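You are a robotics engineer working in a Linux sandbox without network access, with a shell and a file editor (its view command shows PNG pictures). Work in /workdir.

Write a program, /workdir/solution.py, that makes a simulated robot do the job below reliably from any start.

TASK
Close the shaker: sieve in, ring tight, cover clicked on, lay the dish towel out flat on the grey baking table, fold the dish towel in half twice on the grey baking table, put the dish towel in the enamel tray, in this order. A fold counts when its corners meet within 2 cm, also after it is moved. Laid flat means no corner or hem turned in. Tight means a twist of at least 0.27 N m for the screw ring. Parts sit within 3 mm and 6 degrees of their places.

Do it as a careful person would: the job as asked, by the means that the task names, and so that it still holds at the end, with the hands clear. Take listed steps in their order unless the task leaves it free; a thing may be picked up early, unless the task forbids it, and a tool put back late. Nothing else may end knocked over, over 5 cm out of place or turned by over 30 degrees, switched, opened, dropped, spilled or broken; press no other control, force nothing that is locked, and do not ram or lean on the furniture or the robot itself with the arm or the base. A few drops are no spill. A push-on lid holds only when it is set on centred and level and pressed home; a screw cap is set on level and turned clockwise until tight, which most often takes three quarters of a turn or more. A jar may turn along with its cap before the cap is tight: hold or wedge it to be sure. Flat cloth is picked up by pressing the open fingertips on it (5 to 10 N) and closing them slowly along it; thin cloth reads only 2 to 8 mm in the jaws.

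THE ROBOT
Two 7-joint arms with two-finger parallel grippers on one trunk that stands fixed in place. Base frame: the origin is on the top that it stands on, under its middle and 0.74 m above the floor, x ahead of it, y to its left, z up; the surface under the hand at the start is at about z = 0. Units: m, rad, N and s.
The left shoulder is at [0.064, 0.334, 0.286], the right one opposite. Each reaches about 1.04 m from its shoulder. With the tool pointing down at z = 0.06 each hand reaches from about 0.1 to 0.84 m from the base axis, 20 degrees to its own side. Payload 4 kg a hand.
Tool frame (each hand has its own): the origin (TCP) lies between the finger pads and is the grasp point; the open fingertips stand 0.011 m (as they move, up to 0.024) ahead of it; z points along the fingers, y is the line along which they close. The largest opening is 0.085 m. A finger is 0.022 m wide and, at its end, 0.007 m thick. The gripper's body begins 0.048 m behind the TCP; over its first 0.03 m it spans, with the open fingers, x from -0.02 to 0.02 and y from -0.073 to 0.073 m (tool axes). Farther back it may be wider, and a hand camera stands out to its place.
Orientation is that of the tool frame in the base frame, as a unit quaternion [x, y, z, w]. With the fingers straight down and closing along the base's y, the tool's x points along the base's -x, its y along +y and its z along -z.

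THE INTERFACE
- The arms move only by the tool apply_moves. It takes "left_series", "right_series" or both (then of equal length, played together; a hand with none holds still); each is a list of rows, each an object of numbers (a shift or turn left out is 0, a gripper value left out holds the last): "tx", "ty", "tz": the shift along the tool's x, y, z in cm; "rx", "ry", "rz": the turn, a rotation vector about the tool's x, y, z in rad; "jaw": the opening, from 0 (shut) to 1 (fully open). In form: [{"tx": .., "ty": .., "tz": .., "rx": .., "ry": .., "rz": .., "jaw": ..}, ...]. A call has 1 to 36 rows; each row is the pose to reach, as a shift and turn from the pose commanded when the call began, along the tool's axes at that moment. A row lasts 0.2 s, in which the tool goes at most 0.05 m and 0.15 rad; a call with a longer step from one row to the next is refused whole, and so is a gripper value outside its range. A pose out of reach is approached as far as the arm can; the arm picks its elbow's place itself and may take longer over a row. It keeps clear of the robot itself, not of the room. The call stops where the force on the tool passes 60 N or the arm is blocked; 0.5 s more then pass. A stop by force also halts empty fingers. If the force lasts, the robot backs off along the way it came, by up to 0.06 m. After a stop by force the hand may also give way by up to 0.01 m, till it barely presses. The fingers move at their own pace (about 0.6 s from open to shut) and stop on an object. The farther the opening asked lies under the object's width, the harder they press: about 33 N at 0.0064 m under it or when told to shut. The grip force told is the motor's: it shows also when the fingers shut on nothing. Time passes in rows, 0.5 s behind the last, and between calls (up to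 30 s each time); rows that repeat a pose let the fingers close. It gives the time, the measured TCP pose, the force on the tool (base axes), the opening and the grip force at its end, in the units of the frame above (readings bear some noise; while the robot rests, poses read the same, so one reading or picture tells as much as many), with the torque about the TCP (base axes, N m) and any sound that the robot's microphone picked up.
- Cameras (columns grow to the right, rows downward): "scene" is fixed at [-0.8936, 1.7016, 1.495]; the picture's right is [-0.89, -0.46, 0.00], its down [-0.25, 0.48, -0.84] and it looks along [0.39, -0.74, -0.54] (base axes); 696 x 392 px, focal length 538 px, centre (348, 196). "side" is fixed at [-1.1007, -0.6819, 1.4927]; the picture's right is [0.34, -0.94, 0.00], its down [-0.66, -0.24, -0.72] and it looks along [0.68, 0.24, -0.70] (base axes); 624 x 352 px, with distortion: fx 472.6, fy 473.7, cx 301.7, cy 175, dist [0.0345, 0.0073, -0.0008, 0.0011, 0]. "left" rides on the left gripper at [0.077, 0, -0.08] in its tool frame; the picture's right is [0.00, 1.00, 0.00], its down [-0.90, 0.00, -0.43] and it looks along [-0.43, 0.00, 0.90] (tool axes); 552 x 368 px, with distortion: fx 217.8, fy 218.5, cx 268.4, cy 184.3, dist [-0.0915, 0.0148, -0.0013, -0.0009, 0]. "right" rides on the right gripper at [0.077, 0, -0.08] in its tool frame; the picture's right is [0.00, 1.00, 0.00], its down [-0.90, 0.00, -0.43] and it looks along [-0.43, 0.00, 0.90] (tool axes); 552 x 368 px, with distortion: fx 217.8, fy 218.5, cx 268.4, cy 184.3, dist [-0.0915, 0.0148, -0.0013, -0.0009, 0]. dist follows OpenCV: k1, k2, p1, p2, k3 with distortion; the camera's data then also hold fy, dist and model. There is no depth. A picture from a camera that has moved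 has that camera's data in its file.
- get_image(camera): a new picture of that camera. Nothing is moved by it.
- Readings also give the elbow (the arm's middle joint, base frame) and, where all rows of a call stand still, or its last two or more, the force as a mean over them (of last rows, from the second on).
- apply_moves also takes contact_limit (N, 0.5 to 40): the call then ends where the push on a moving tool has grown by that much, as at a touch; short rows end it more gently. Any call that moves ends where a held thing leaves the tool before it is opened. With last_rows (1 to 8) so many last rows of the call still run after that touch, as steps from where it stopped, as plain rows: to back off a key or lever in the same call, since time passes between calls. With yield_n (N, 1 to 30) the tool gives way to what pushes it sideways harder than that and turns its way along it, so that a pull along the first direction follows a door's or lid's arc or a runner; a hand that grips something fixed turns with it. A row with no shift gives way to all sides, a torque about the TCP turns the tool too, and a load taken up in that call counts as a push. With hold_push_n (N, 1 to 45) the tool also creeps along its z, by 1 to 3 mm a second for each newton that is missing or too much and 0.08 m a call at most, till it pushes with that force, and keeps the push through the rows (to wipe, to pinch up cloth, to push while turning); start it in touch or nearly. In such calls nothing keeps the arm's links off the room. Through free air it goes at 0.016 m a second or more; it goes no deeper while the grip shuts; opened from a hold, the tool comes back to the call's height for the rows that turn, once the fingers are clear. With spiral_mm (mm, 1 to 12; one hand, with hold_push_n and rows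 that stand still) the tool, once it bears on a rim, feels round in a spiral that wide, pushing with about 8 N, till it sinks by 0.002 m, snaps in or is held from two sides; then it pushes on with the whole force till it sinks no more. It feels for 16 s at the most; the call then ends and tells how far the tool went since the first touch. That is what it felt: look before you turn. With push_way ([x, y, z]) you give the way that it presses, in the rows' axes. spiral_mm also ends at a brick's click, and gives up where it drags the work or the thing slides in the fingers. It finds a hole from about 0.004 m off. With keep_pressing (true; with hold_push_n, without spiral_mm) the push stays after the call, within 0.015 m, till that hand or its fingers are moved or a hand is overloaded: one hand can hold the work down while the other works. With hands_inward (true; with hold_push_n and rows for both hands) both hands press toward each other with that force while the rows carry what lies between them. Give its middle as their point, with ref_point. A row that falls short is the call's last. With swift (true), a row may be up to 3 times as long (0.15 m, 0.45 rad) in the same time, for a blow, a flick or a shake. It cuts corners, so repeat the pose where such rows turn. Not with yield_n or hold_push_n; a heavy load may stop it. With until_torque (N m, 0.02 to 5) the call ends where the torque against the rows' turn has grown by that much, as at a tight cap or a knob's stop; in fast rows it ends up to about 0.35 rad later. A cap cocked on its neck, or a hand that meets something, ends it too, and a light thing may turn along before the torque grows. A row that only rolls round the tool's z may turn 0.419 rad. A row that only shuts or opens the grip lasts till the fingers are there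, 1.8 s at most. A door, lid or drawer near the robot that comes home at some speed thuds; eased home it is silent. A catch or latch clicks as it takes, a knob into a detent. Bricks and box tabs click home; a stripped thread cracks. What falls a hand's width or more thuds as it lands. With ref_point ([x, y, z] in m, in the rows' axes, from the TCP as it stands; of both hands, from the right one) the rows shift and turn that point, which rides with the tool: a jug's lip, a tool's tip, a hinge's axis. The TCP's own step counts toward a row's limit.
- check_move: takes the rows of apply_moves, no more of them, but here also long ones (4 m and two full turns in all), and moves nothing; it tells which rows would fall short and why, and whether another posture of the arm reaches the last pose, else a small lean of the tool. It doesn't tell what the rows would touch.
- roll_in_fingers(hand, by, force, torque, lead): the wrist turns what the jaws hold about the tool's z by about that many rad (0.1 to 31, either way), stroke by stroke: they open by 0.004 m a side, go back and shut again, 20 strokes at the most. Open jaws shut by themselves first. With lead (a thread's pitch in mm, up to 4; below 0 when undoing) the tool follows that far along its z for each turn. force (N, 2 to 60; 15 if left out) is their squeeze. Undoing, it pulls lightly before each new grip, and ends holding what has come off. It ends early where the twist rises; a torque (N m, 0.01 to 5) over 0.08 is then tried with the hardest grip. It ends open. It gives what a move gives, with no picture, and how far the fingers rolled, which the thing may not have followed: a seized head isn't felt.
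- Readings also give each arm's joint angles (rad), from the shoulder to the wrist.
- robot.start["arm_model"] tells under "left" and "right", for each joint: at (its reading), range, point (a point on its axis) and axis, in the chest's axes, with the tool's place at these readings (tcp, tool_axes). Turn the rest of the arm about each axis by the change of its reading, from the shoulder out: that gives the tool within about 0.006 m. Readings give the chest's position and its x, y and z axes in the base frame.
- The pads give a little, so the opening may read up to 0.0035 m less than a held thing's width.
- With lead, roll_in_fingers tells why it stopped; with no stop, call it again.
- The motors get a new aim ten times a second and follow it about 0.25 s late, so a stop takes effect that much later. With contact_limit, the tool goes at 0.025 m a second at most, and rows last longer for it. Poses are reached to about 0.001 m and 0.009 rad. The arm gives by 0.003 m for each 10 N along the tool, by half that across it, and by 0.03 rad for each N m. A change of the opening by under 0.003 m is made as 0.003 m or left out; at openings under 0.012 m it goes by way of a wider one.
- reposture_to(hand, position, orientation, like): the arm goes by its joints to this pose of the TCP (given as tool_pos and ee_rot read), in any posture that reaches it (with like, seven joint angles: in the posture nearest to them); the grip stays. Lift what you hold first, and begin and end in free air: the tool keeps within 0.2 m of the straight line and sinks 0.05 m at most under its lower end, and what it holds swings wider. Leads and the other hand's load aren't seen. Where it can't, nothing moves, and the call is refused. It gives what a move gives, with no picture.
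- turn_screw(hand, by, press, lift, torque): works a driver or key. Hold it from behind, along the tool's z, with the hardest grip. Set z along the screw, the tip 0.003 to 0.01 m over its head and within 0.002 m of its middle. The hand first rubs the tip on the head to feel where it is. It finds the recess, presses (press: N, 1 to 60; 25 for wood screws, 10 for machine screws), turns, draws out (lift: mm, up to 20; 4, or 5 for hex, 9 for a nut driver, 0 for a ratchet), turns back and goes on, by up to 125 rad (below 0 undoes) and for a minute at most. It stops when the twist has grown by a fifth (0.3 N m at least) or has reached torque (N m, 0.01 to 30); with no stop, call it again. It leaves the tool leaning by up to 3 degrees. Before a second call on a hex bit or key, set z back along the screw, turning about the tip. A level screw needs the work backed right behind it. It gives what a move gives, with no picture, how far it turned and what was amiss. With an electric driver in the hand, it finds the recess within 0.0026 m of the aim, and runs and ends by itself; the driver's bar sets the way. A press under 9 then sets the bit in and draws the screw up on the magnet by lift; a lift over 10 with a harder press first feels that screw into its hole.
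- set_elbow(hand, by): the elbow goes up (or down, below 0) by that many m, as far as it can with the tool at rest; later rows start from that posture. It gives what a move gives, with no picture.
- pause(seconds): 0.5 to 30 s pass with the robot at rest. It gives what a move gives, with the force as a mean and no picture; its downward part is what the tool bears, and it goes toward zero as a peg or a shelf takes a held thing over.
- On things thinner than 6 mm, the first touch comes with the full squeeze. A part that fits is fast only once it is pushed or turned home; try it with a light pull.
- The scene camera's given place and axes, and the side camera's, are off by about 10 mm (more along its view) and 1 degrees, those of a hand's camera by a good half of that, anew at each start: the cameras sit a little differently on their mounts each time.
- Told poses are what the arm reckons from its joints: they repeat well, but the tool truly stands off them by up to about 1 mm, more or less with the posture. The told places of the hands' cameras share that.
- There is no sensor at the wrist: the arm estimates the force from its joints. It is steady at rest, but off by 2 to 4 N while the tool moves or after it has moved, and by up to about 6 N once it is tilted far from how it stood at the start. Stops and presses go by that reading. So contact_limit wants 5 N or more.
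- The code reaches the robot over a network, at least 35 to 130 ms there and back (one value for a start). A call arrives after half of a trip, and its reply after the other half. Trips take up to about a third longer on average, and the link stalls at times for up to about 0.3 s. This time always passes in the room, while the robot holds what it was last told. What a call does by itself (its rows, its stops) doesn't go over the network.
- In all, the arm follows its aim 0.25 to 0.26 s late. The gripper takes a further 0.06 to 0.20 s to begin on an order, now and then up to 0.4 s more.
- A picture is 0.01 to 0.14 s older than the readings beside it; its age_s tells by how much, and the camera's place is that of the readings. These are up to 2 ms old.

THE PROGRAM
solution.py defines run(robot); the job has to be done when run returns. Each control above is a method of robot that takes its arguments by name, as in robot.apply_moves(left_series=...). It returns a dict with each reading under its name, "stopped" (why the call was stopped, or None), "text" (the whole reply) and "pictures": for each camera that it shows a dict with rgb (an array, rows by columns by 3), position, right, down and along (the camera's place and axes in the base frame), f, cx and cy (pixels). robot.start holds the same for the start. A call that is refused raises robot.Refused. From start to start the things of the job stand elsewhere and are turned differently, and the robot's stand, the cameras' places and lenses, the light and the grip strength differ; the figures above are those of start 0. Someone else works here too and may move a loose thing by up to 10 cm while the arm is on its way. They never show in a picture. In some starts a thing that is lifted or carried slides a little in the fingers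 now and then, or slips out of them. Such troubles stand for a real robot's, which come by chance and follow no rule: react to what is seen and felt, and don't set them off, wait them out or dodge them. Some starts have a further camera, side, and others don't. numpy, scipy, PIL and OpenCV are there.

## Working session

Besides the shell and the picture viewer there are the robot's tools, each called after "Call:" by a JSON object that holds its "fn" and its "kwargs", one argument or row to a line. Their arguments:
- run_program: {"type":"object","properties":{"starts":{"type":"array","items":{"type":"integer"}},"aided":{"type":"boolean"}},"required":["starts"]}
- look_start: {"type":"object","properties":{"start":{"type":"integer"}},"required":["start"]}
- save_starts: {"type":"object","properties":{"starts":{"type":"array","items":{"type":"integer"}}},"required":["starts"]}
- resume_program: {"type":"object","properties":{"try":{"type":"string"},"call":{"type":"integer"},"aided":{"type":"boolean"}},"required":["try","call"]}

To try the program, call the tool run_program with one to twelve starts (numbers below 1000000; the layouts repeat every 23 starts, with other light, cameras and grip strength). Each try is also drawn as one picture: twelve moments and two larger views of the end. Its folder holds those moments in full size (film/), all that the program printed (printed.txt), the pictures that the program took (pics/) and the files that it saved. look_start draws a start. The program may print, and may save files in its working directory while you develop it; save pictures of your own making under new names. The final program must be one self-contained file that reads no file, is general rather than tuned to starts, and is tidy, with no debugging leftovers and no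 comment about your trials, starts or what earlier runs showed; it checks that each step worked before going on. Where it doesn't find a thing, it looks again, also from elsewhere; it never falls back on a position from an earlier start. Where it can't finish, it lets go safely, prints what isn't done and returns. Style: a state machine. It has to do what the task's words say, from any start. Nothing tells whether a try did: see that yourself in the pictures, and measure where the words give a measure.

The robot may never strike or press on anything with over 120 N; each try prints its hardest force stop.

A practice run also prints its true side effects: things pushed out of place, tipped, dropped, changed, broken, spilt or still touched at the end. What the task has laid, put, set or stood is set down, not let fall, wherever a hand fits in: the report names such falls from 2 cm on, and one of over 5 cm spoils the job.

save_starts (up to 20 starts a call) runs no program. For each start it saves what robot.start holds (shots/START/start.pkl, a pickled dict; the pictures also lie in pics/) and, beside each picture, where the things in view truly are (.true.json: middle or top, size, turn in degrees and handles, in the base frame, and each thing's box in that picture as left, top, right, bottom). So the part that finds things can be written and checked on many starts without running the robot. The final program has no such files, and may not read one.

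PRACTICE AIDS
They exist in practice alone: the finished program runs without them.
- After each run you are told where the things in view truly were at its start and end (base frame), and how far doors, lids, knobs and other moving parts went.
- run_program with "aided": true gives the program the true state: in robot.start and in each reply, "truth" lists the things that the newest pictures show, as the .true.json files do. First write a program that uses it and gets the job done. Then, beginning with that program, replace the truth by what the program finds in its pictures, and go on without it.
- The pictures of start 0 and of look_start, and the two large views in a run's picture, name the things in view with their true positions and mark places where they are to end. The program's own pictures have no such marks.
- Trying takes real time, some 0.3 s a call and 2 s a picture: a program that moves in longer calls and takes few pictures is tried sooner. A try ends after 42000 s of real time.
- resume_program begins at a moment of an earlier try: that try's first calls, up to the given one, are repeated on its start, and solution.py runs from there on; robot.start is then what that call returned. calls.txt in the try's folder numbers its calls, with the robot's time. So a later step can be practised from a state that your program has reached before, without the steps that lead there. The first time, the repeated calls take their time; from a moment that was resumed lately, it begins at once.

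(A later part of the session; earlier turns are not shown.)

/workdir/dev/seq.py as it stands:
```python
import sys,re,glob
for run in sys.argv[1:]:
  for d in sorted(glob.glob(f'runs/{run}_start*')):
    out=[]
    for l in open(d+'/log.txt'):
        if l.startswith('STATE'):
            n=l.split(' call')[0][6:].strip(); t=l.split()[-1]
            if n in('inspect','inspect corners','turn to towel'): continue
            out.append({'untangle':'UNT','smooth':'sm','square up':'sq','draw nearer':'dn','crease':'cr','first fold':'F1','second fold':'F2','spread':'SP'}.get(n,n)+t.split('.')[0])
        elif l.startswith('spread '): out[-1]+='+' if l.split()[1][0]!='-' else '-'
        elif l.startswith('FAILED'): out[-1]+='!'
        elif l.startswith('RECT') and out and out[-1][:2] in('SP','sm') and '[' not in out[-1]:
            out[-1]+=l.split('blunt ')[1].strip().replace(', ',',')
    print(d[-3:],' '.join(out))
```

Call:
{"fn": "run_program", "kwargs": {
  "starts": [422,425,432,433,434,435,436,437,438,439,440,441],
  "aided": true
}}

```text
start 422: the program ran to its end; ended at 305 s after 189 calls; force stops 0; side effects: none; picture: runs/146_start422/film.png
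truly, at the start (base frame, m): sieve top middle [0.006, 0.217, 0.018], turned 163.0 degrees; screw ring middle [0.096, 0.196, 0.02], turned 16.0 degrees; dust cover middle [0.118, 0.056, 0.017], turned -78.0 degrees; dish towel middle [0.173, -0.23, 0.026], its own corners [[0.254, -0.334, 0.001], [0.147, -0.233, 0.001], [0.03, -0.201, 0.027], [0.237, -0.292, 0.055]], 20% lying open; grey baking table top [0.33, -0.23, 0.0], turned 90.0 degrees; towel tray top [0.125, -0.642, 0.004], turned -79.0 degrees
truly, at the end (base frame, m): sieve top middle [0.198, 0.126, 0.1], turned -136.0 degrees; screw ring middle [0.198, 0.125, 0.094], turned 148.0 degrees; dust cover middle [0.198, 0.125, 0.109], turned 164.0 degrees; dish towel middle [0.173, -0.23, 0.026], its own corners [[0.254, -0.334, 0.001], [0.147, -0.233, 0.001], [0.03, -0.201, 0.027], [0.237, -0.292, 0.055]], 20% lying open; grey baking table top [0.33, -0.23, 0.0], turned 90.0 degrees; towel tray top [0.125, -0.642, 0.004], turned -79.0 degrees; shaker can middle [0.198, 0.125, 0.055], turned -103.0 degrees; small drying board middle [0.135, 0.16, 0.006], turned -90.0 degrees
truly, parts that move: pink mailer left front ear turns from 90 (shut) to 0 (open) degrees: -0 at the start, -0 to -0 on the way, -0 at the end
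sieve, at 49 s: stopped in row 5 (right hand): the held thing left the tool; the commanded pose is now the measured one

start 425: the program ran to its end; ended at 265 s after 131 calls; force stops 0; side effects: none; picture: runs/146_start425/film.png
truly, at the start (base frame, m): sieve top middle [0.218, 0.235, 0.022], turned -178.0 degrees; screw ring middle [0.005, 0.157, 0.017], turned 34.0 degrees; dust cover middle [0.103, 0.096, 0.019], turned 86.0 degrees; dish towel middle [0.235, -0.176, 0.029], its own corners [[0.303, -0.28, 0.001], [0.201, -0.161, 0.001], [0.111, -0.14, 0.001], [0.3, -0.235, 0.033]], 15% lying open; grey baking table top [0.33, -0.23, 0.0], turned 90.0 degrees; towel tray top [0.138, -0.6, 0.004], turned -111.0 degrees
truly, at the end (base frame, m): sieve top middle [0.197, 0.128, 0.101], turned 168.0 degrees; screw ring middle [0.197, 0.127, 0.094], turned 97.0 degrees; dust cover middle [0.197, 0.127, 0.108], turned 56.0 degrees; dish towel middle [0.235, -0.176, 0.029], its own corners [[0.303, -0.28, 0.001], [0.201, -0.161, 0.001], [0.111, -0.14, 0.001], [0.3, -0.235, 0.033]], 15% lying open; grey baking table top [0.33, -0.23, 0.0], turned 90.0 degrees; towel tray top [0.138, -0.6, 0.004], turned -111.0 degrees; shaker can middle [0.197, 0.127, 0.055], turned -103.0 degrees; small drying board middle [0.135, 0.16, 0.006], turned -90.0 degrees

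start 432: the program ran to its end; ended at 274 s after 135 calls; force stops 0; side effects: none; picture: runs/146_start432/film.png
truly, at the start (base frame, m): sieve top middle [0.242, 0.208, 0.022], turned -134.0 degrees; screw ring middle [0.008, 0.197, 0.018], turned 20.0 degrees; dust cover middle [0.1, 0.191, 0.019], turned 166.0 degrees; dish towel middle [0.236, -0.25, 0.028], its own corners [[0.321, -0.333, 0.001], [0.207, -0.238, 0.001], [0.109, -0.24, 0.001], [0.331, -0.29, 0.032]], 14% lying open; grey baking table top [0.33, -0.23, 0.0], turned 90.0 degrees; towel tray top [0.133, -0.56, 0.004], turned -91.0 degrees; enamel tray middle [0.133, -0.56, 0.014], turned -91.0 degrees
truly, at the end (base frame, m): sieve top middle [0.195, 0.125, 0.101], turned 93.0 degrees; screw ring middle [0.196, 0.125, 0.094], turned 84.0 degrees; dust cover middle [0.196, 0.125, 0.108], turned 145.0 degrees; dish towel middle [0.236, -0.25, 0.028], its own corners [[0.321, -0.333, 0.001], [0.207, -0.238, 0.001], [0.109, -0.24, 0.001], [0.331, -0.29, 0.032]], 14% lying open; grey baking table top [0.33, -0.23, 0.0], turned 90.0 degrees; towel tray top [0.133, -0.56, 0.004], turned -91.0 degrees; shaker can middle [0.196, 0.125, 0.055], turned -103.0 degrees; small drying board middle [0.135, 0.16, 0.006], turned -90.0 degrees
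truly, parts that move: pink mailer left inner wall turns from 90 (shut) to 0 (open) degrees: 0 at the start, 0 to 0 on the way, 0 at the end; pink mailer left outer wall turns from 90 (shut) to 0 (open) degrees: 0 at the start, 0 to 0 on the way, 0 at the end; pink mailer left front ear turns from 90 (shut) to 0 (open) degrees: -0 at the start, -0 to -0 on the way, -0 at the end

start 433: the program ran to its end; ended at 224 s after 113 calls; force stops 0; side effects: none; picture: runs/146_start433/film.png
truly, at the start (base frame, m): sieve top middle [0.217, 0.224, 0.022], turned -157.0 degrees; screw ring middle [0.032, 0.219, 0.02], turned 66.0 degrees; dust cover middle [0.122, 0.115, 0.019], turned -5.0 degrees; dish towel middle [0.122, -0.193, 0.03], its own corners [[0.192, -0.29, 0.001], [0.091, -0.173, 0.001], [-0.004, -0.155, 0.001], [0.176, -0.261, 0.035]], 14% lying open; grey baking table top [0.33, -0.23, 0.0], turned 90.0 degrees; towel tray top [0.115, -0.653, 0.004], turned -89.0 degrees; shaker can middle [0.195, 0.125, 0.055], turned -90.0 degrees
truly, at the end (base frame, m): sieve top middle [0.196, 0.126, 0.101], turned 69.0 degrees; screw ring middle [0.195, 0.126, 0.094], turned -161.0 degrees; dust cover middle [0.195, 0.126, 0.109], turned -12.0 degrees; dish towel middle [0.122, -0.193, 0.03], its own corners [[0.192, -0.29, 0.001], [0.091, -0.173, 0.001], [-0.004, -0.155, 0.001], [0.176, -0.261, 0.035]], 14% lying open; grey baking table top [0.33, -0.23, 0.0], turned 90.0 degrees; towel tray top [0.115, -0.653, 0.004], turned -89.0 degrees; shaker can middle [0.195, 0.126, 0.055], turned -103.0 degrees; small drying board middle [0.134, 0.161, 0.006], turned -90.0 degrees

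start 434: the program ran to its end; ended at 273 s after 150 calls; force stops 0; side effects: none; picture: runs/146_start434/film.png
truly, at the start (base frame, m): sieve top middle [0.19, 0.212, 0.022], turned -90.0 degrees; screw ring middle [0.034, 0.197, 0.02], turned 20.0 degrees; dust cover middle [0.263, 0.199, 0.016], turned 64.0 degrees; dish towel middle [0.23, -0.211, 0.029], its own corners [[0.331, -0.274, 0.001], [0.193, -0.222, 0.001], [0.074, -0.234, 0.001], [0.334, -0.224, 0.05]], 16% lying open; grey baking table top [0.33, -0.23, 0.0], turned 90.0 degrees; towel tray top [0.138, -0.641, 0.004], turned -85.0 degrees
truly, at the end (base frame, m): sieve top middle [0.194, 0.126, 0.1], turned -94.0 degrees; screw ring middle [0.195, 0.126, 0.094], turned -159.0 degrees; dust cover middle [0.195, 0.126, 0.108], turned 121.0 degrees; dish towel middle [0.23, -0.211, 0.029], its own corners [[0.331, -0.274, 0.001], [0.193, -0.222, 0.001], [0.074, -0.234, 0.001], [0.334, -0.224, 0.05]], 16% lying open; grey baking table top [0.33, -0.23, 0.0], turned 90.0 degrees; towel tray top [0.138, -0.641, 0.004], turned -85.0 degrees; shaker can middle [0.195, 0.126, 0.055], turned -94.0 degrees; small drying board middle [0.135, 0.16, 0.006], turned -90.0 degrees
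sieve, at 48 s: the sieve is not in the jaws

start 435: the program ran to its end; ended at 285 s after 163 calls; force stops 0; side effects: none; picture: runs/146_start435/film.png
truly, at the start (base frame, m): sieve top middle [0.265, 0.21, 0.018], turned 12.0 degrees; screw ring middle [0.094, 0.227, 0.02], turned -133.0 degrees; dust cover middle [0.1, 0.054, 0.016], turned -85.0 degrees; dish towel middle [0.18, -0.188, 0.027], its own corners [[0.28, -0.267, 0.001], [0.147, -0.192, 0.001], [0.008, -0.181, 0.008], [0.271, -0.231, 0.032]], 16% lying open; grey baking table top [0.33, -0.23, 0.0], turned 90.0 degrees; towel tray top [0.182, -0.64, 0.004], turned -63.0 degrees; enamel tray middle [0.182, -0.64, 0.014], turned -63.0 degrees
truly, at the end (base frame, m): sieve top middle [0.197, 0.124, 0.101], turned 122.0 degrees; screw ring middle [0.197, 0.123, 0.094], turned -1.0 degrees; dust cover middle [0.197, 0.123, 0.109], turned 163.0 degrees; dish towel middle [0.18, -0.188, 0.027], its own corners [[0.28, -0.267, 0.001], [0.147, -0.192, 0.001], [0.008, -0.181, 0.008], [0.271, -0.231, 0.032]], 16% lying open; grey baking table top [0.33, -0.23, 0.0], turned 90.0 degrees; towel tray top [0.182, -0.64, 0.004], turned -63.0 degrees; shaker can middle [0.197, 0.123, 0.055], turned -102.0 degrees; small drying board middle [0.135, 0.161, 0.006], turned -90.0 degrees
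truly, parts that move: pink mailer left inner wall turns from 90 (shut) to 0 (open) degrees: 0 at the start, 0 to 0 on the way, 0 at the end; pink mailer left front ear turns from 90 (shut) to 0 (open) degrees: -0 at the start, -0 to -0 on the way, -0 at the end; pink mailer left outer wall turns from 90 (shut) to 0 (open) degrees: 0 at the start, 0 to 0 on the way, 0 at the end

start 436: the program ran to its end; ended at 268 s after 134 calls; force stops 0; side effects: none; picture: runs/146_start436/film.png
truly, at the start (base frame, m): sieve top middle [0.19, 0.212, 0.022], turned -90.0 degrees; screw ring middle [0.006, 0.206, 0.017], turned -66.0 degrees; dust cover middle [0.117, 0.101, 0.019], turned 173.0 degrees; dish towel middle [0.222, -0.136, 0.025], its own corners [[0.293, -0.248, 0.001], [0.181, -0.148, 0.001], [0.095, -0.137, 0.011], [0.311, -0.155, 0.047]], 19% lying open; grey baking table top [0.33, -0.23, 0.0], turned 90.0 degrees; towel tray top [0.166, -0.661, 0.004], turned -90.0 degrees; shaker can middle [0.195, 0.125, 0.055], turned -90.0 degrees
truly, at the end (base frame, m): sieve top middle [0.198, 0.122, 0.101], turned 108.0 degrees; screw ring middle [0.198, 0.122, 0.094], turned 8.0 degrees; dust cover middle [0.198, 0.122, 0.108], turned 145.0 degrees; dish towel middle [0.222, -0.136, 0.025], its own corners [[0.293, -0.248, 0.001], [0.181, -0.148, 0.001], [0.095, -0.137, 0.011], [0.311, -0.155, 0.047]], 19% lying open; grey baking table top [0.33, -0.23, 0.0], turned 90.0 degrees; towel tray top [0.166, -0.661, 0.004], turned -90.0 degrees; shaker can middle [0.198, 0.122, 0.055], turned -102.0 degrees; small drying board middle [0.135, 0.16, 0.006], turned -90.0 degrees

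start 437: the program ran to its end; ended at 286 s after 139 calls; force stops 0; side effects: none; picture: runs/146_start437/film.png
truly, at the start (base frame, m): sieve top middle [0.218, 0.227, 0.022], turned -108.0 degrees; screw ring middle [0.04, 0.197, 0.02], turned 28.0 degrees; dust cover middle [0.08, 0.115, 0.019], turned -90.0 degrees; dish towel middle [0.241, -0.214, 0.027], its own corners [[0.339, -0.291, 0.001], [0.203, -0.223, 0.001], [0.115, -0.237, 0.003], [0.339, -0.244, 0.043]], 16% lying open; grey baking table top [0.33, -0.23, 0.0], turned 90.0 degrees; towel tray top [0.156, -0.574, 0.004], turned -103.0 degrees; enamel tray middle [0.156, -0.574, 0.014], turned -103.0 degrees
truly, at the end (base frame, m): sieve top middle [0.196, 0.125, 0.1], turned 74.0 degrees; screw ring middle [0.195, 0.125, 0.094], turned -158.0 degrees; dust cover middle [0.195, 0.125, 0.108], turned -120.0 degrees; dish towel middle [0.241, -0.214, 0.027], its own corners [[0.339, -0.291, 0.001], [0.203, -0.223, 0.001], [0.115, -0.237, 0.003], [0.339, -0.244, 0.043]], 16% lying open; grey baking table top [0.33, -0.23, 0.0], turned 90.0 degrees; towel tray top [0.156, -0.574, 0.004], turned -103.0 degrees; shaker can middle [0.195, 0.125, 0.055], turned -104.0 degrees; small drying board middle [0.134, 0.161, 0.006], turned -90.0 degrees
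truly, parts that move: pink mailer left inner wall turns from 90 (shut) to 0 (open) degrees: 0 at the start, 0 to 0 on the way, 0 at the end; pink mailer left front ear turns from 90 (shut) to 0 (open) degrees: -0 at the start, -0 to -0 on the way, -0 at the end
sieve, at 50 s: the sieve is not in the jaws

start 438: the program ran to its end; ended at 227 s after 112 calls; force stops 0; side effects: none; picture: runs/146_start438/film.png
truly, at the start (base frame, m): sieve top middle [0.254, 0.226, 0.022], turned 124.0 degrees; screw ring middle [0.042, 0.196, 0.02], turned 74.0 degrees; dust cover middle [0.105, 0.069, 0.019], turned 72.0 degrees; dish towel middle [0.198, -0.257, 0.027], its own corners [[0.27, -0.358, 0.001], [0.169, -0.237, 0.001], [0.074, -0.198, 0.001], [0.274, -0.305, 0.048]], 15% lying open; grey baking table top [0.33, -0.23, 0.0], turned 90.0 degrees; towel tray top [0.174, -0.555, 0.004], turned -91.0 degrees; enamel tray middle [0.174, -0.555, 0.014], turned -91.0 degrees
truly, at the end (base frame, m): sieve top middle [0.197, 0.125, 0.101], turned 79.0 degrees; screw ring middle [0.197, 0.125, 0.094], turned -152.0 degrees; dust cover middle [0.197, 0.125, 0.108], turned 42.0 degrees; dish towel middle [0.198, -0.257, 0.027], its own corners [[0.27, -0.358, 0.001], [0.169, -0.237, 0.001], [0.074, -0.198, 0.001], [0.274, -0.305, 0.048]], 15% lying open; grey baking table top [0.33, -0.23, 0.0], turned 90.0 degrees; towel tray top [0.174, -0.555, 0.004], turned -91.0 degrees; shaker can middle [0.197, 0.125, 0.055], turned -103.0 degrees; small drying board middle [0.135, 0.16, 0.006], turned -90.0 degrees
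truly, parts that move: pink mailer left inner wall turns from 90 (shut) to 0 (open) degrees: 0 at the start, 0 to 0 on the way, 0 at the end; pink mailer left front ear turns from 90 (shut) to 0 (open) degrees: -0 at the start, -0 to -0 on the way, -0 at the end

start 439: the program ran to its end; ended at 234 s after 117 calls; force stops 0; side effects: none; picture: runs/146_start439/film.png
truly, at the start (base frame, m): sieve top middle [0.165, 0.235, 0.022], turned -178.0 degrees; screw ring middle [0.239, 0.202, 0.02], turned -97.0 degrees; dust cover middle [0.033, 0.177, 0.019], turned 113.0 degrees; dish towel middle [0.242, -0.225, 0.029], its own corners [[0.319, -0.31, 0.001], [0.211, -0.21, 0.001], [0.09, -0.17, 0.001], [0.323, -0.282, 0.038]], 16% lying open; grey baking table top [0.33, -0.23, 0.0], turned 90.0 degrees; towel tray top [0.17, -0.57, 0.004], turned -112.0 degrees; enamel tray middle [0.17, -0.57, 0.014], turned -112.0 degrees
truly, at the end (base frame, m): sieve top middle [0.196, 0.125, 0.101], turned 138.0 degrees; screw ring middle [0.196, 0.125, 0.094], turned -57.0 degrees; dust cover middle [0.196, 0.125, 0.108], turned 82.0 degrees; dish towel middle [0.242, -0.225, 0.029], its own corners [[0.319, -0.31, 0.001], [0.211, -0.21, 0.001], [0.09, -0.17, 0.001], [0.323, -0.282, 0.038]], 16% lying open; grey baking table top [0.33, -0.23, 0.0], turned 90.0 degrees; towel tray top [0.17, -0.57, 0.004], turned -112.0 degrees; shaker can middle [0.196, 0.125, 0.055], turned -103.0 degrees; small drying board middle [0.135, 0.16, 0.006], turned -90.0 degrees
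truly, parts that move: pink mailer left inner wall turns from 90 (shut) to 0 (open) degrees: 0 at the start, 0 to 0 on the way, 0 at the end; pink mailer left front ear turns from 90 (shut) to 0 (open) degrees: -0 at the start, -0 to -0 on the way, -0 at the end

start 440: the program ran to its end; ended at 227 s after 113 calls; force stops 0; side effects: none; picture: runs/146_start440/film.png
truly, at the start (base frame, m): sieve top middle [0.226, 0.212, 0.022], turned 130.0 degrees; screw ring middle [0.041, 0.22, 0.02], turned -144.0 degrees; dust cover middle [0.112, 0.088, 0.019], turned 70.0 degrees; dish towel middle [0.156, -0.186, 0.025], its own corners [[0.227, -0.292, 0.001], [0.125, -0.169, 0.001], [0.03, -0.14, 0.003], [0.232, -0.243, 0.026]], 15% lying open; grey baking table top [0.33, -0.23, 0.0], turned 90.0 degrees; towel tray top [0.129, -0.594, 0.004], turned -90.0 degrees
truly, at the end (base frame, m): sieve top middle [0.192, 0.124, 0.1], turned -3.0 degrees; screw ring middle [0.192, 0.124, 0.094], turned -13.0 degrees; dust cover middle [0.192, 0.124, 0.108], turned 40.0 degrees; dish towel middle [0.156, -0.186, 0.025], its own corners [[0.227, -0.292, 0.001], [0.125, -0.169, 0.001], [0.03, -0.14, 0.003], [0.232, -0.243, 0.026]], 15% lying open; grey baking table top [0.33, -0.23, 0.0], turned 90.0 degrees; towel tray top [0.129, -0.594, 0.004], turned -90.0 degrees; shaker can middle [0.192, 0.124, 0.055], turned -103.0 degrees; small drying board middle [0.135, 0.16, 0.006], turned -90.0 degrees
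truly, parts that move: pink mailer left inner wall turns from 90 (shut) to 0 (open) degrees: 0 at the start, 0 to 0 on the way, 0 at the end; pink mailer left front ear turns from 90 (shut) to 0 (open) degrees: -0 at the start, -0 to -0 on the way, -0 at the end

start 441: the program ran to its end; ended at 246 s after 130 calls; force stops 0; side effects: none; picture: runs/146_start441/film.png
truly, at the start (base frame, m): sieve top middle [0.263, 0.229, 0.018], turned -85.0 degrees; screw ring middle [0.047, 0.229, 0.02], turned -90.0 degrees; dust cover middle [0.08, 0.115, 0.019], turned -90.0 degrees; dish towel middle [0.193, -0.237, 0.025], its own corners [[0.267, -0.345, 0.001], [0.157, -0.23, 0.001], [0.082, -0.209, 0.013], [0.257, -0.311, 0.041]], 16% lying open; grey baking table top [0.33, -0.23, 0.0], turned 90.0 degrees; towel tray top [0.133, -0.55, 0.004], turned -100.0 degrees; shaker can middle [0.195, 0.125, 0.055], turned -90.0 degrees
truly, at the end (base frame, m): sieve top middle [0.196, 0.125, 0.101], turned -38.0 degrees; screw ring middle [0.196, 0.125, 0.094], turned 45.0 degrees; dust cover middle [0.196, 0.125, 0.108], turned -120.0 degrees; dish towel middle [0.193, -0.237, 0.025], its own corners [[0.267, -0.345, 0.001], [0.157, -0.23, 0.001], [0.082, -0.209, 0.013], [0.257, -0.311, 0.041]], 16% lying open; grey baking table top [0.33, -0.23, 0.0], turned 90.0 degrees; towel tray top [0.133, -0.55, 0.004], turned -100.0 degrees; shaker can middle [0.196, 0.125, 0.055], turned -103.0 degrees; small drying board middle [0.134, 0.161, 0.006], turned -90.0 degrees
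truly, parts that move: pink mailer left inner wall turns from 90 (shut) to 0 (open) degrees: 0 at the start, 0 to 0 on the way, 0 at the end; pink mailer left front ear turns from 90 (shut) to 0 (open) degrees: -0 at the start, -0 to -0 on the way, -0 at the end
```

```bash
cd /workdir; python3 dev/seq.py 146 2>&1 | cut -c1-200; grep -h "^set " runs/146_start*/log.txt | awk '{printf "%s %s %.1f | ", substr($2,1,1), substr($3,1,1), $5*1000} END{print ""}'
```

```text
422 look round0 sieve34! sieve50 ring101 cover207 UNT305
425 look round0 sieve36 ring61 cover193 UNT265
432 look round0 sieve36 ring64 cover203 UNT274
433 look round0 sieve33 ring60 cover158 UNT223
434 look round0 sieve34! sieve50 ring81 cover190 UNT273
435 look round0 sieve36 ring83 cover190 UNT284
436 look round0 sieve35 ring65 cover196 UNT268
437 look round0 sieve36! sieve53 ring92 cover214 UNT286
438 look round0 sieve36 ring60 cover160 UNT227
439 look round0 sieve34 ring58 cover161 UNT233
440 look round0 sieve34 ring63 cover160 UNT226
441 look round0 sieve35 ring80 cover178 UNT246
s T -1.4 | r T 0.2 | c T -3.7 | s T -2.5 | r T -1.7 | c T -4.0 | s T -2.4 | r T 2.5 | c T -4.5 | s T -0.1 | r T -1.1 | c T 0.0 | s T 1.2 | r T 5.0 | r T -1.4 | c T -2.4 | s T -0.5 | r T -1.3 | c T -6.8 | s T -1.7 | r T -0.6 | c T -2.1 | s T -2.3 | r T 4.2 | r T -2.2 | c T -2.5 | s T -1.8 | r T -0.7 | c T -1.6 | s T -1.3 | r T -0.7 | c T 1.2 | s T -2.5 | r T -1.6 | c T -1.5 | s T -1.9 | r T -0.9 | c T -2.1 | 
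```

```bash
cd /workdir; ls; ls dev; wc -l src/*.py; cat src/z_main.py
```

```text
__pycache__
dev
pics
runs
shots
solution.py
src
start0
v
build.py
cfeat.py
cfeat2.py
cset.py
cshow.py
diff.py
dry.py
dry2.py
dry3.py
e_sight_air.py
f_towel_air.py
f_towel_v1.py
face.py
ff.py
first.py
flatcorn.py
fold_head.py
fold_tail.py
g.sh
gather.py
geo.py
hooks.py
l.sh
last.sh
layers.py
lib0.py
lib1.py
lib2.py
lint.py
load.py
match.py
mont.py
moved.py
n
off.py
packets.py
probe.py
r.sh
regular.py
relief.py
scoops.py
second.py
seq.py
shear.py
spreads.py
stack.py
state_200.pkl
state_201.pkl
state_202.pkl
state_203.pkl
state_204.pkl
state_205.pkl
state_206.pkl
state_207.pkl
state_208.pkl
state_209.pkl
state_210.pkl
state_211.pkl
state_3.pkl
state_6.pkl
sum.sh
sumrule.py
sv.py
t.py
t0.py
t1.py
t143.py
t_const.py
t_parts.py
t_parts2.py
t_plan.py
t_tips.py
top.py
tow.py
ts.py
x.sh
   281 src/a_base.py
   160 src/b_view.py
   189 src/c_parts.py
   448 src/d_shaker.py
   264 src/e_sight.py
   607 src/f_towel.py
   238 src/z_main.py
  2187 total


# ---------------------------------------------------------------- the state machine

State = collections.namedtuple('State', 'action step visits on_failure')
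TIME_LIMIT = 6000               # after so many seconds the towel is not laid out any more
TROUBLE = (Failed, ValueError, IndexError, cv2.error)   # the others come of a picture that lacks what was expected


class Job:
    """Each state does one thing and names the next. A failure leads, by way of free hands, to the state's fallback."""

    STEPS = ('sieve in', 'ring tight', 'cover clicked on', 'towel laid flat', 'first fold', 'second fold', 'towel in the tray')

    def __init__(self, robot):
        self.arms = Arms(robot)
        self.eyes = Eyes(self.arms)
        self.shaker = Shaker(self.arms, self.eyes)
        self.spreading = self.folding = None
        self.outline = self.corners = self.hem = self.tray = None   # what was last seen
        self.flaws = None                                           # which corners could not be smoothed
        self.creased = False                                        # whether the flat towel is ready to be folded
        self.pulls = self.tangles = 0                               # attempts in a row to square it up, and to untangle it
        self.visits = collections.Counter()                         # since the towel was last folded
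        self.states = {
            'look round': State(self.look_round, 0, 3, 'look round'),
            'sieve': State(self.sieve, 0, 7, 'sieve'),
            'ring': State(self.ring, 1, 7, 'ring'),
            'cover': State(self.cover, 2, 7, 'cover'),
            'turn to towel': State(self.turn_to_towel, 3, 3, 'turn to towel'),
            'untangle': State(self.untangle, 3, 60, 'inspect'),
            'inspect': State(self.inspect, 3, 400, 'untangle'),
            'spread': State(self.spread, 3, 100, 'inspect'),
            'inspect corners': State(self.inspect_corners, 3, 300, 'inspect'),
            'smooth': State(self.smooth, 3, 100, 'inspect'),
            'draw nearer': State(self.draw_nearer, 3, 60, 'inspect'),
            'square up': State(self.square_up, 3, 100, 'inspect'),
            'crease': State(self.crease, 4, 30, 'inspect'),
            'first fold': State(self.first_fold, 4, 1, 'inspect half'),
            'inspect half': State(self.inspect_half, 4, 8, 'open up'),
            'draw half nearer': State(self.draw_half_nearer, 5, 2, 'inspect half'),
            'second fold': State(self.second_fold, 5, 2, 'inspect half'),
            'find tray': State(self.find_tray, 6, 12, 'find tray'),
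            'inspect quarter': State(self.inspect_quarter, 5, 12, 'open up'),
            'put away': State(self.put_away, 6, 6, 'find tray'),
            'inspect tray': State(self.inspect_tray, 6, 1, 'open up'),
            'open up': State(self.open_up, 3, 2, 'inspect'),
        }

    def run(self, name='look round'):
        while name != 'done':
            state = self.states[name]
            self.visits[name] += 1
            say('STATE', name, 'call', self.arms.calls, 't', self.arms.reading['time'])  # DEV
            if name in getattr(self, 'stop', ()) or self.arms.reading['time'] > getattr(self, 'until', 1e9) + 110 * (state.step > 3 and name != 'first fold'): return  # DEV
            too_late = state.step <= self.STEPS.index('towel laid flat') and self.arms.reading['time'] > TIME_LIMIT
            if too_late or self.visits[name] > state.visits:
                return print('Not done:', ', '.join(self.STEPS[state.step:]))
            try:
                name = state.action()
            except TROUBLE as trouble:
                print(f"{name}, at {self.arms.reading['time']:.0f} s: {trouble}")
                say('FAILED', name, trouble)  # DEV
                self.free_hands()
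                name = state.on_failure
        print('Done:', ', '.join(self.STEPS))

    def free_hands(self):
        for _ in range(3):
            try:
                return self.spreading.let_go() if self.spreading else self.shaker.recover()
            except Failed as trouble:
                print(f'letting go: {trouble}')
                say('FAILED letting go', trouble)  # DEV

    # -- the shaker

    def look_round(self):
        self.shaker.prepare()
        return 'sieve'

    def sieve(self):
        self.shaker.put_sieve_in()
        return 'ring'

    def ring(self):
        self.shaker.screw_ring_on()
        return 'cover'

    def cover(self):
        self.shaker.click_cover_on()
        self.arms.posts.append((self.shaker.can + Z * (COVER.seat + COVER.height), RING.radius))
        ring = RING.solid(self.shaker.can + Z * RING.seat, Z)
        self.spreading, self.folding = (kind(self.arms, self.eyes, self.shaker.board, [ring]) for kind in (Spreading, Folding))
        return 'turn to towel'

    # -- laying the towel flat

    def turn_to_towel(self):
        self.spreading.take_posture()
        return 'untangle'

    def untangle(self, tips=()):
        self.flaws, self.creased, self.tangles = None, False, self.tangles + 1
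        self.spreading.untangle(filter(self.spreading.clear, tips or self.outline.tips()) if self.outline else ())
        return 'inspect'

    def inspect(self):
        self.outline = None
        self.outline = self.spreading.survey()
        self.corners = self.outline.rectangle(LONG, SHORT, 0.025, stretch=(0.06, 0.28))
        if self.corners is not None and self.spreading.in_place(self.corners):
            return 'inspect corners'
        least = np.interp(self.tangles, (1, 4), (0.25, -0.3))
        self.hem = self.outline.long_hem(self.spreading.clear, self.spreading.last_held, least)
        return 'spread' if self.hem else 'untangle'

    def inspect_corners(self):
        """Corners are smoothed where they lie; spreading the towel anew turns up what is tucked under."""
        if self.flaws is None:
            return 'smooth'
        if not self.flaws.any():
            if max(self.corners[1, 0], self.corners[:2, 0].mean()) > Spreading.FARTHEST:
                return 'draw nearer'
            if abs(skew(self.corners)) > 0.003 + 0.001 * self.pulls:
                return 'square up'
            if self.creased:
                return 'first fold'
            if self.outline.rectangle(LONG, SHORT, 0.017, stretch=(0.03, 0.16)) is not None:
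                return 'crease'
        missing = self.outline.bluntness(self.corners)
        tips = [Tip(corner - out * gap, out, PI / 2) for corner, out, gap in zip(self.corners, outward(self.corners), missing)]
        lacks = missing + self.flaws
        self.hem = tips[:2] if lacks[:2].sum() < lacks[2:].sum() else tips[2:]
        return 'spread'

    def spread(self):
        self.flaws, self.creased, self.tangles = None, False, 0
        self.spreading.spread(self.hem, self.outline.centre)
        return 'inspect'

    def smooth(self):
        spots, missing = list(zip(self.corners, outward(self.corners))), self.outline.bluntness(self.corners)
        flaws, most = np.zeros(4, bool), BLUNTEST + 0.001 * np.clip(self.visits['spread'] - 5, 0, 6)
        for hem in ({'left': 1, 'right': 0}, {'left': 2, 'right': 3}):
            seen = self.spreading.smooth(*({h: values[i] for h, i in hem.items()} for values in (spots, missing)), most)
            for hand, index in hem.items():
                flaws[index] = seen[hand].lack > most
        self.flaws = flaws
        return 'inspect'

    def draw_nearer(self):
        self.spreading.draw_nearer(self.corners)
        return 'inspect'

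    def square_up(self):
        self.pulls += 1
        self.spreading.square_up(self.corners)
        return 'inspect'

    # -- folding it and putting it away

    def crease(self):
        self.pulls, self.creased = 2, self.visits['crease'] > 3
        self.folding.crease(self.outline, self.outline.corners((0.012, 0.07)))
        self.creased = True
        return 'inspect'

    def first_fold(self):
        self.flaws, self.pulls = None, 0
        self.visits.clear()
        self.folding.first_fold(self.outline.corners((0.012, 0.07)))
        return 'inspect half'

    def see_packet(self, long, short, height):
        """Tells whether the towel lies folded to this size."""
        self.outline = None
        for _ in range(2):
            self.outline = self.folding.survey(self.folding.OVER_PACKET, height)
            self.corners = self.outline.rectangle(long, short, 0.019)
            if self.corners is not None:
                return True
        return False

    def limits(self, gap, match):
        """Limits for a corner check; these keep a margin for what is hidden, till the time to fold again runs out."""
        left = TIME_LIMIT - self.arms.reading['time']
        return [np.interp(left, (300, 1100), values) for values in ((0.02, gap), (0.7, match))]

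    def inspect_half(self):
        if not self.see_packet(SHORT + 0.004, LONG / 2 - 0.01, 0.004):
            return 'inspect'
        if self.visits['second fold'] >= self.states['second fold'].visits:
            return 'open up'
        if self.corners[:, 0].max() > Spreading.FARTHEST + 0.008 and self.visits['draw half nearer'] < 2:
            return 'draw half nearer'
        self.folding.check_corner('left', self.corners, Y - X, *self.limits(0.018, 0.79), near=True, half=True)
        self.folding.check_corner('left', self.corners, Y + X, *self.limits(0.018, 0.79), half=True)
        return 'second fold'

    def draw_half_nearer(self):
        self.spreading.draw_packet_nearer(self.corners)
        return 'inspect half'

    def second_fold(self):
        self.folding.second_fold(self.outline.corners((0.012, 0.07)))
        return 'find tray'

    def find_tray(self):
        self.tray = self.folding.find_tray()
        return 'inspect quarter'

    def inspect_quarter(self):
        if not self.see_packet(LONG / 2, SHORT / 2, 0.008):
            raise Failed('the corners do not meet')
        self.folding.check_corner('left', self.corners, Y - X, *self.limits(0.015, 0.79))
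        return 'put away'

    def put_away(self):
        self.folding.put_away(self.corners, self.tray)
        return 'inspect tray'

    def inspect_tray(self):
        self.outline = None
        self.outline, inside = self.folding.see_in_tray(self.tray)
        corners = self.outline.rectangle(LONG / 2, SHORT / 2, 0.028)
        if not inside or corners is None:
            raise Failed('the towel does not lie folded inside the tray')
        self.folding.check_corner('right', corners, self.tray.axes @ (X + Y), *self.limits(0.015, 0.89))
        return 'done'

    def open_up(self):
        """Lifted by its middle, a badly folded towel falls open."""
        return self.untangle(self.outline and [Tip(self.outline.centre + Z * 0.005, X, 0)])


def run(robot):
    Job(robot).run()
```

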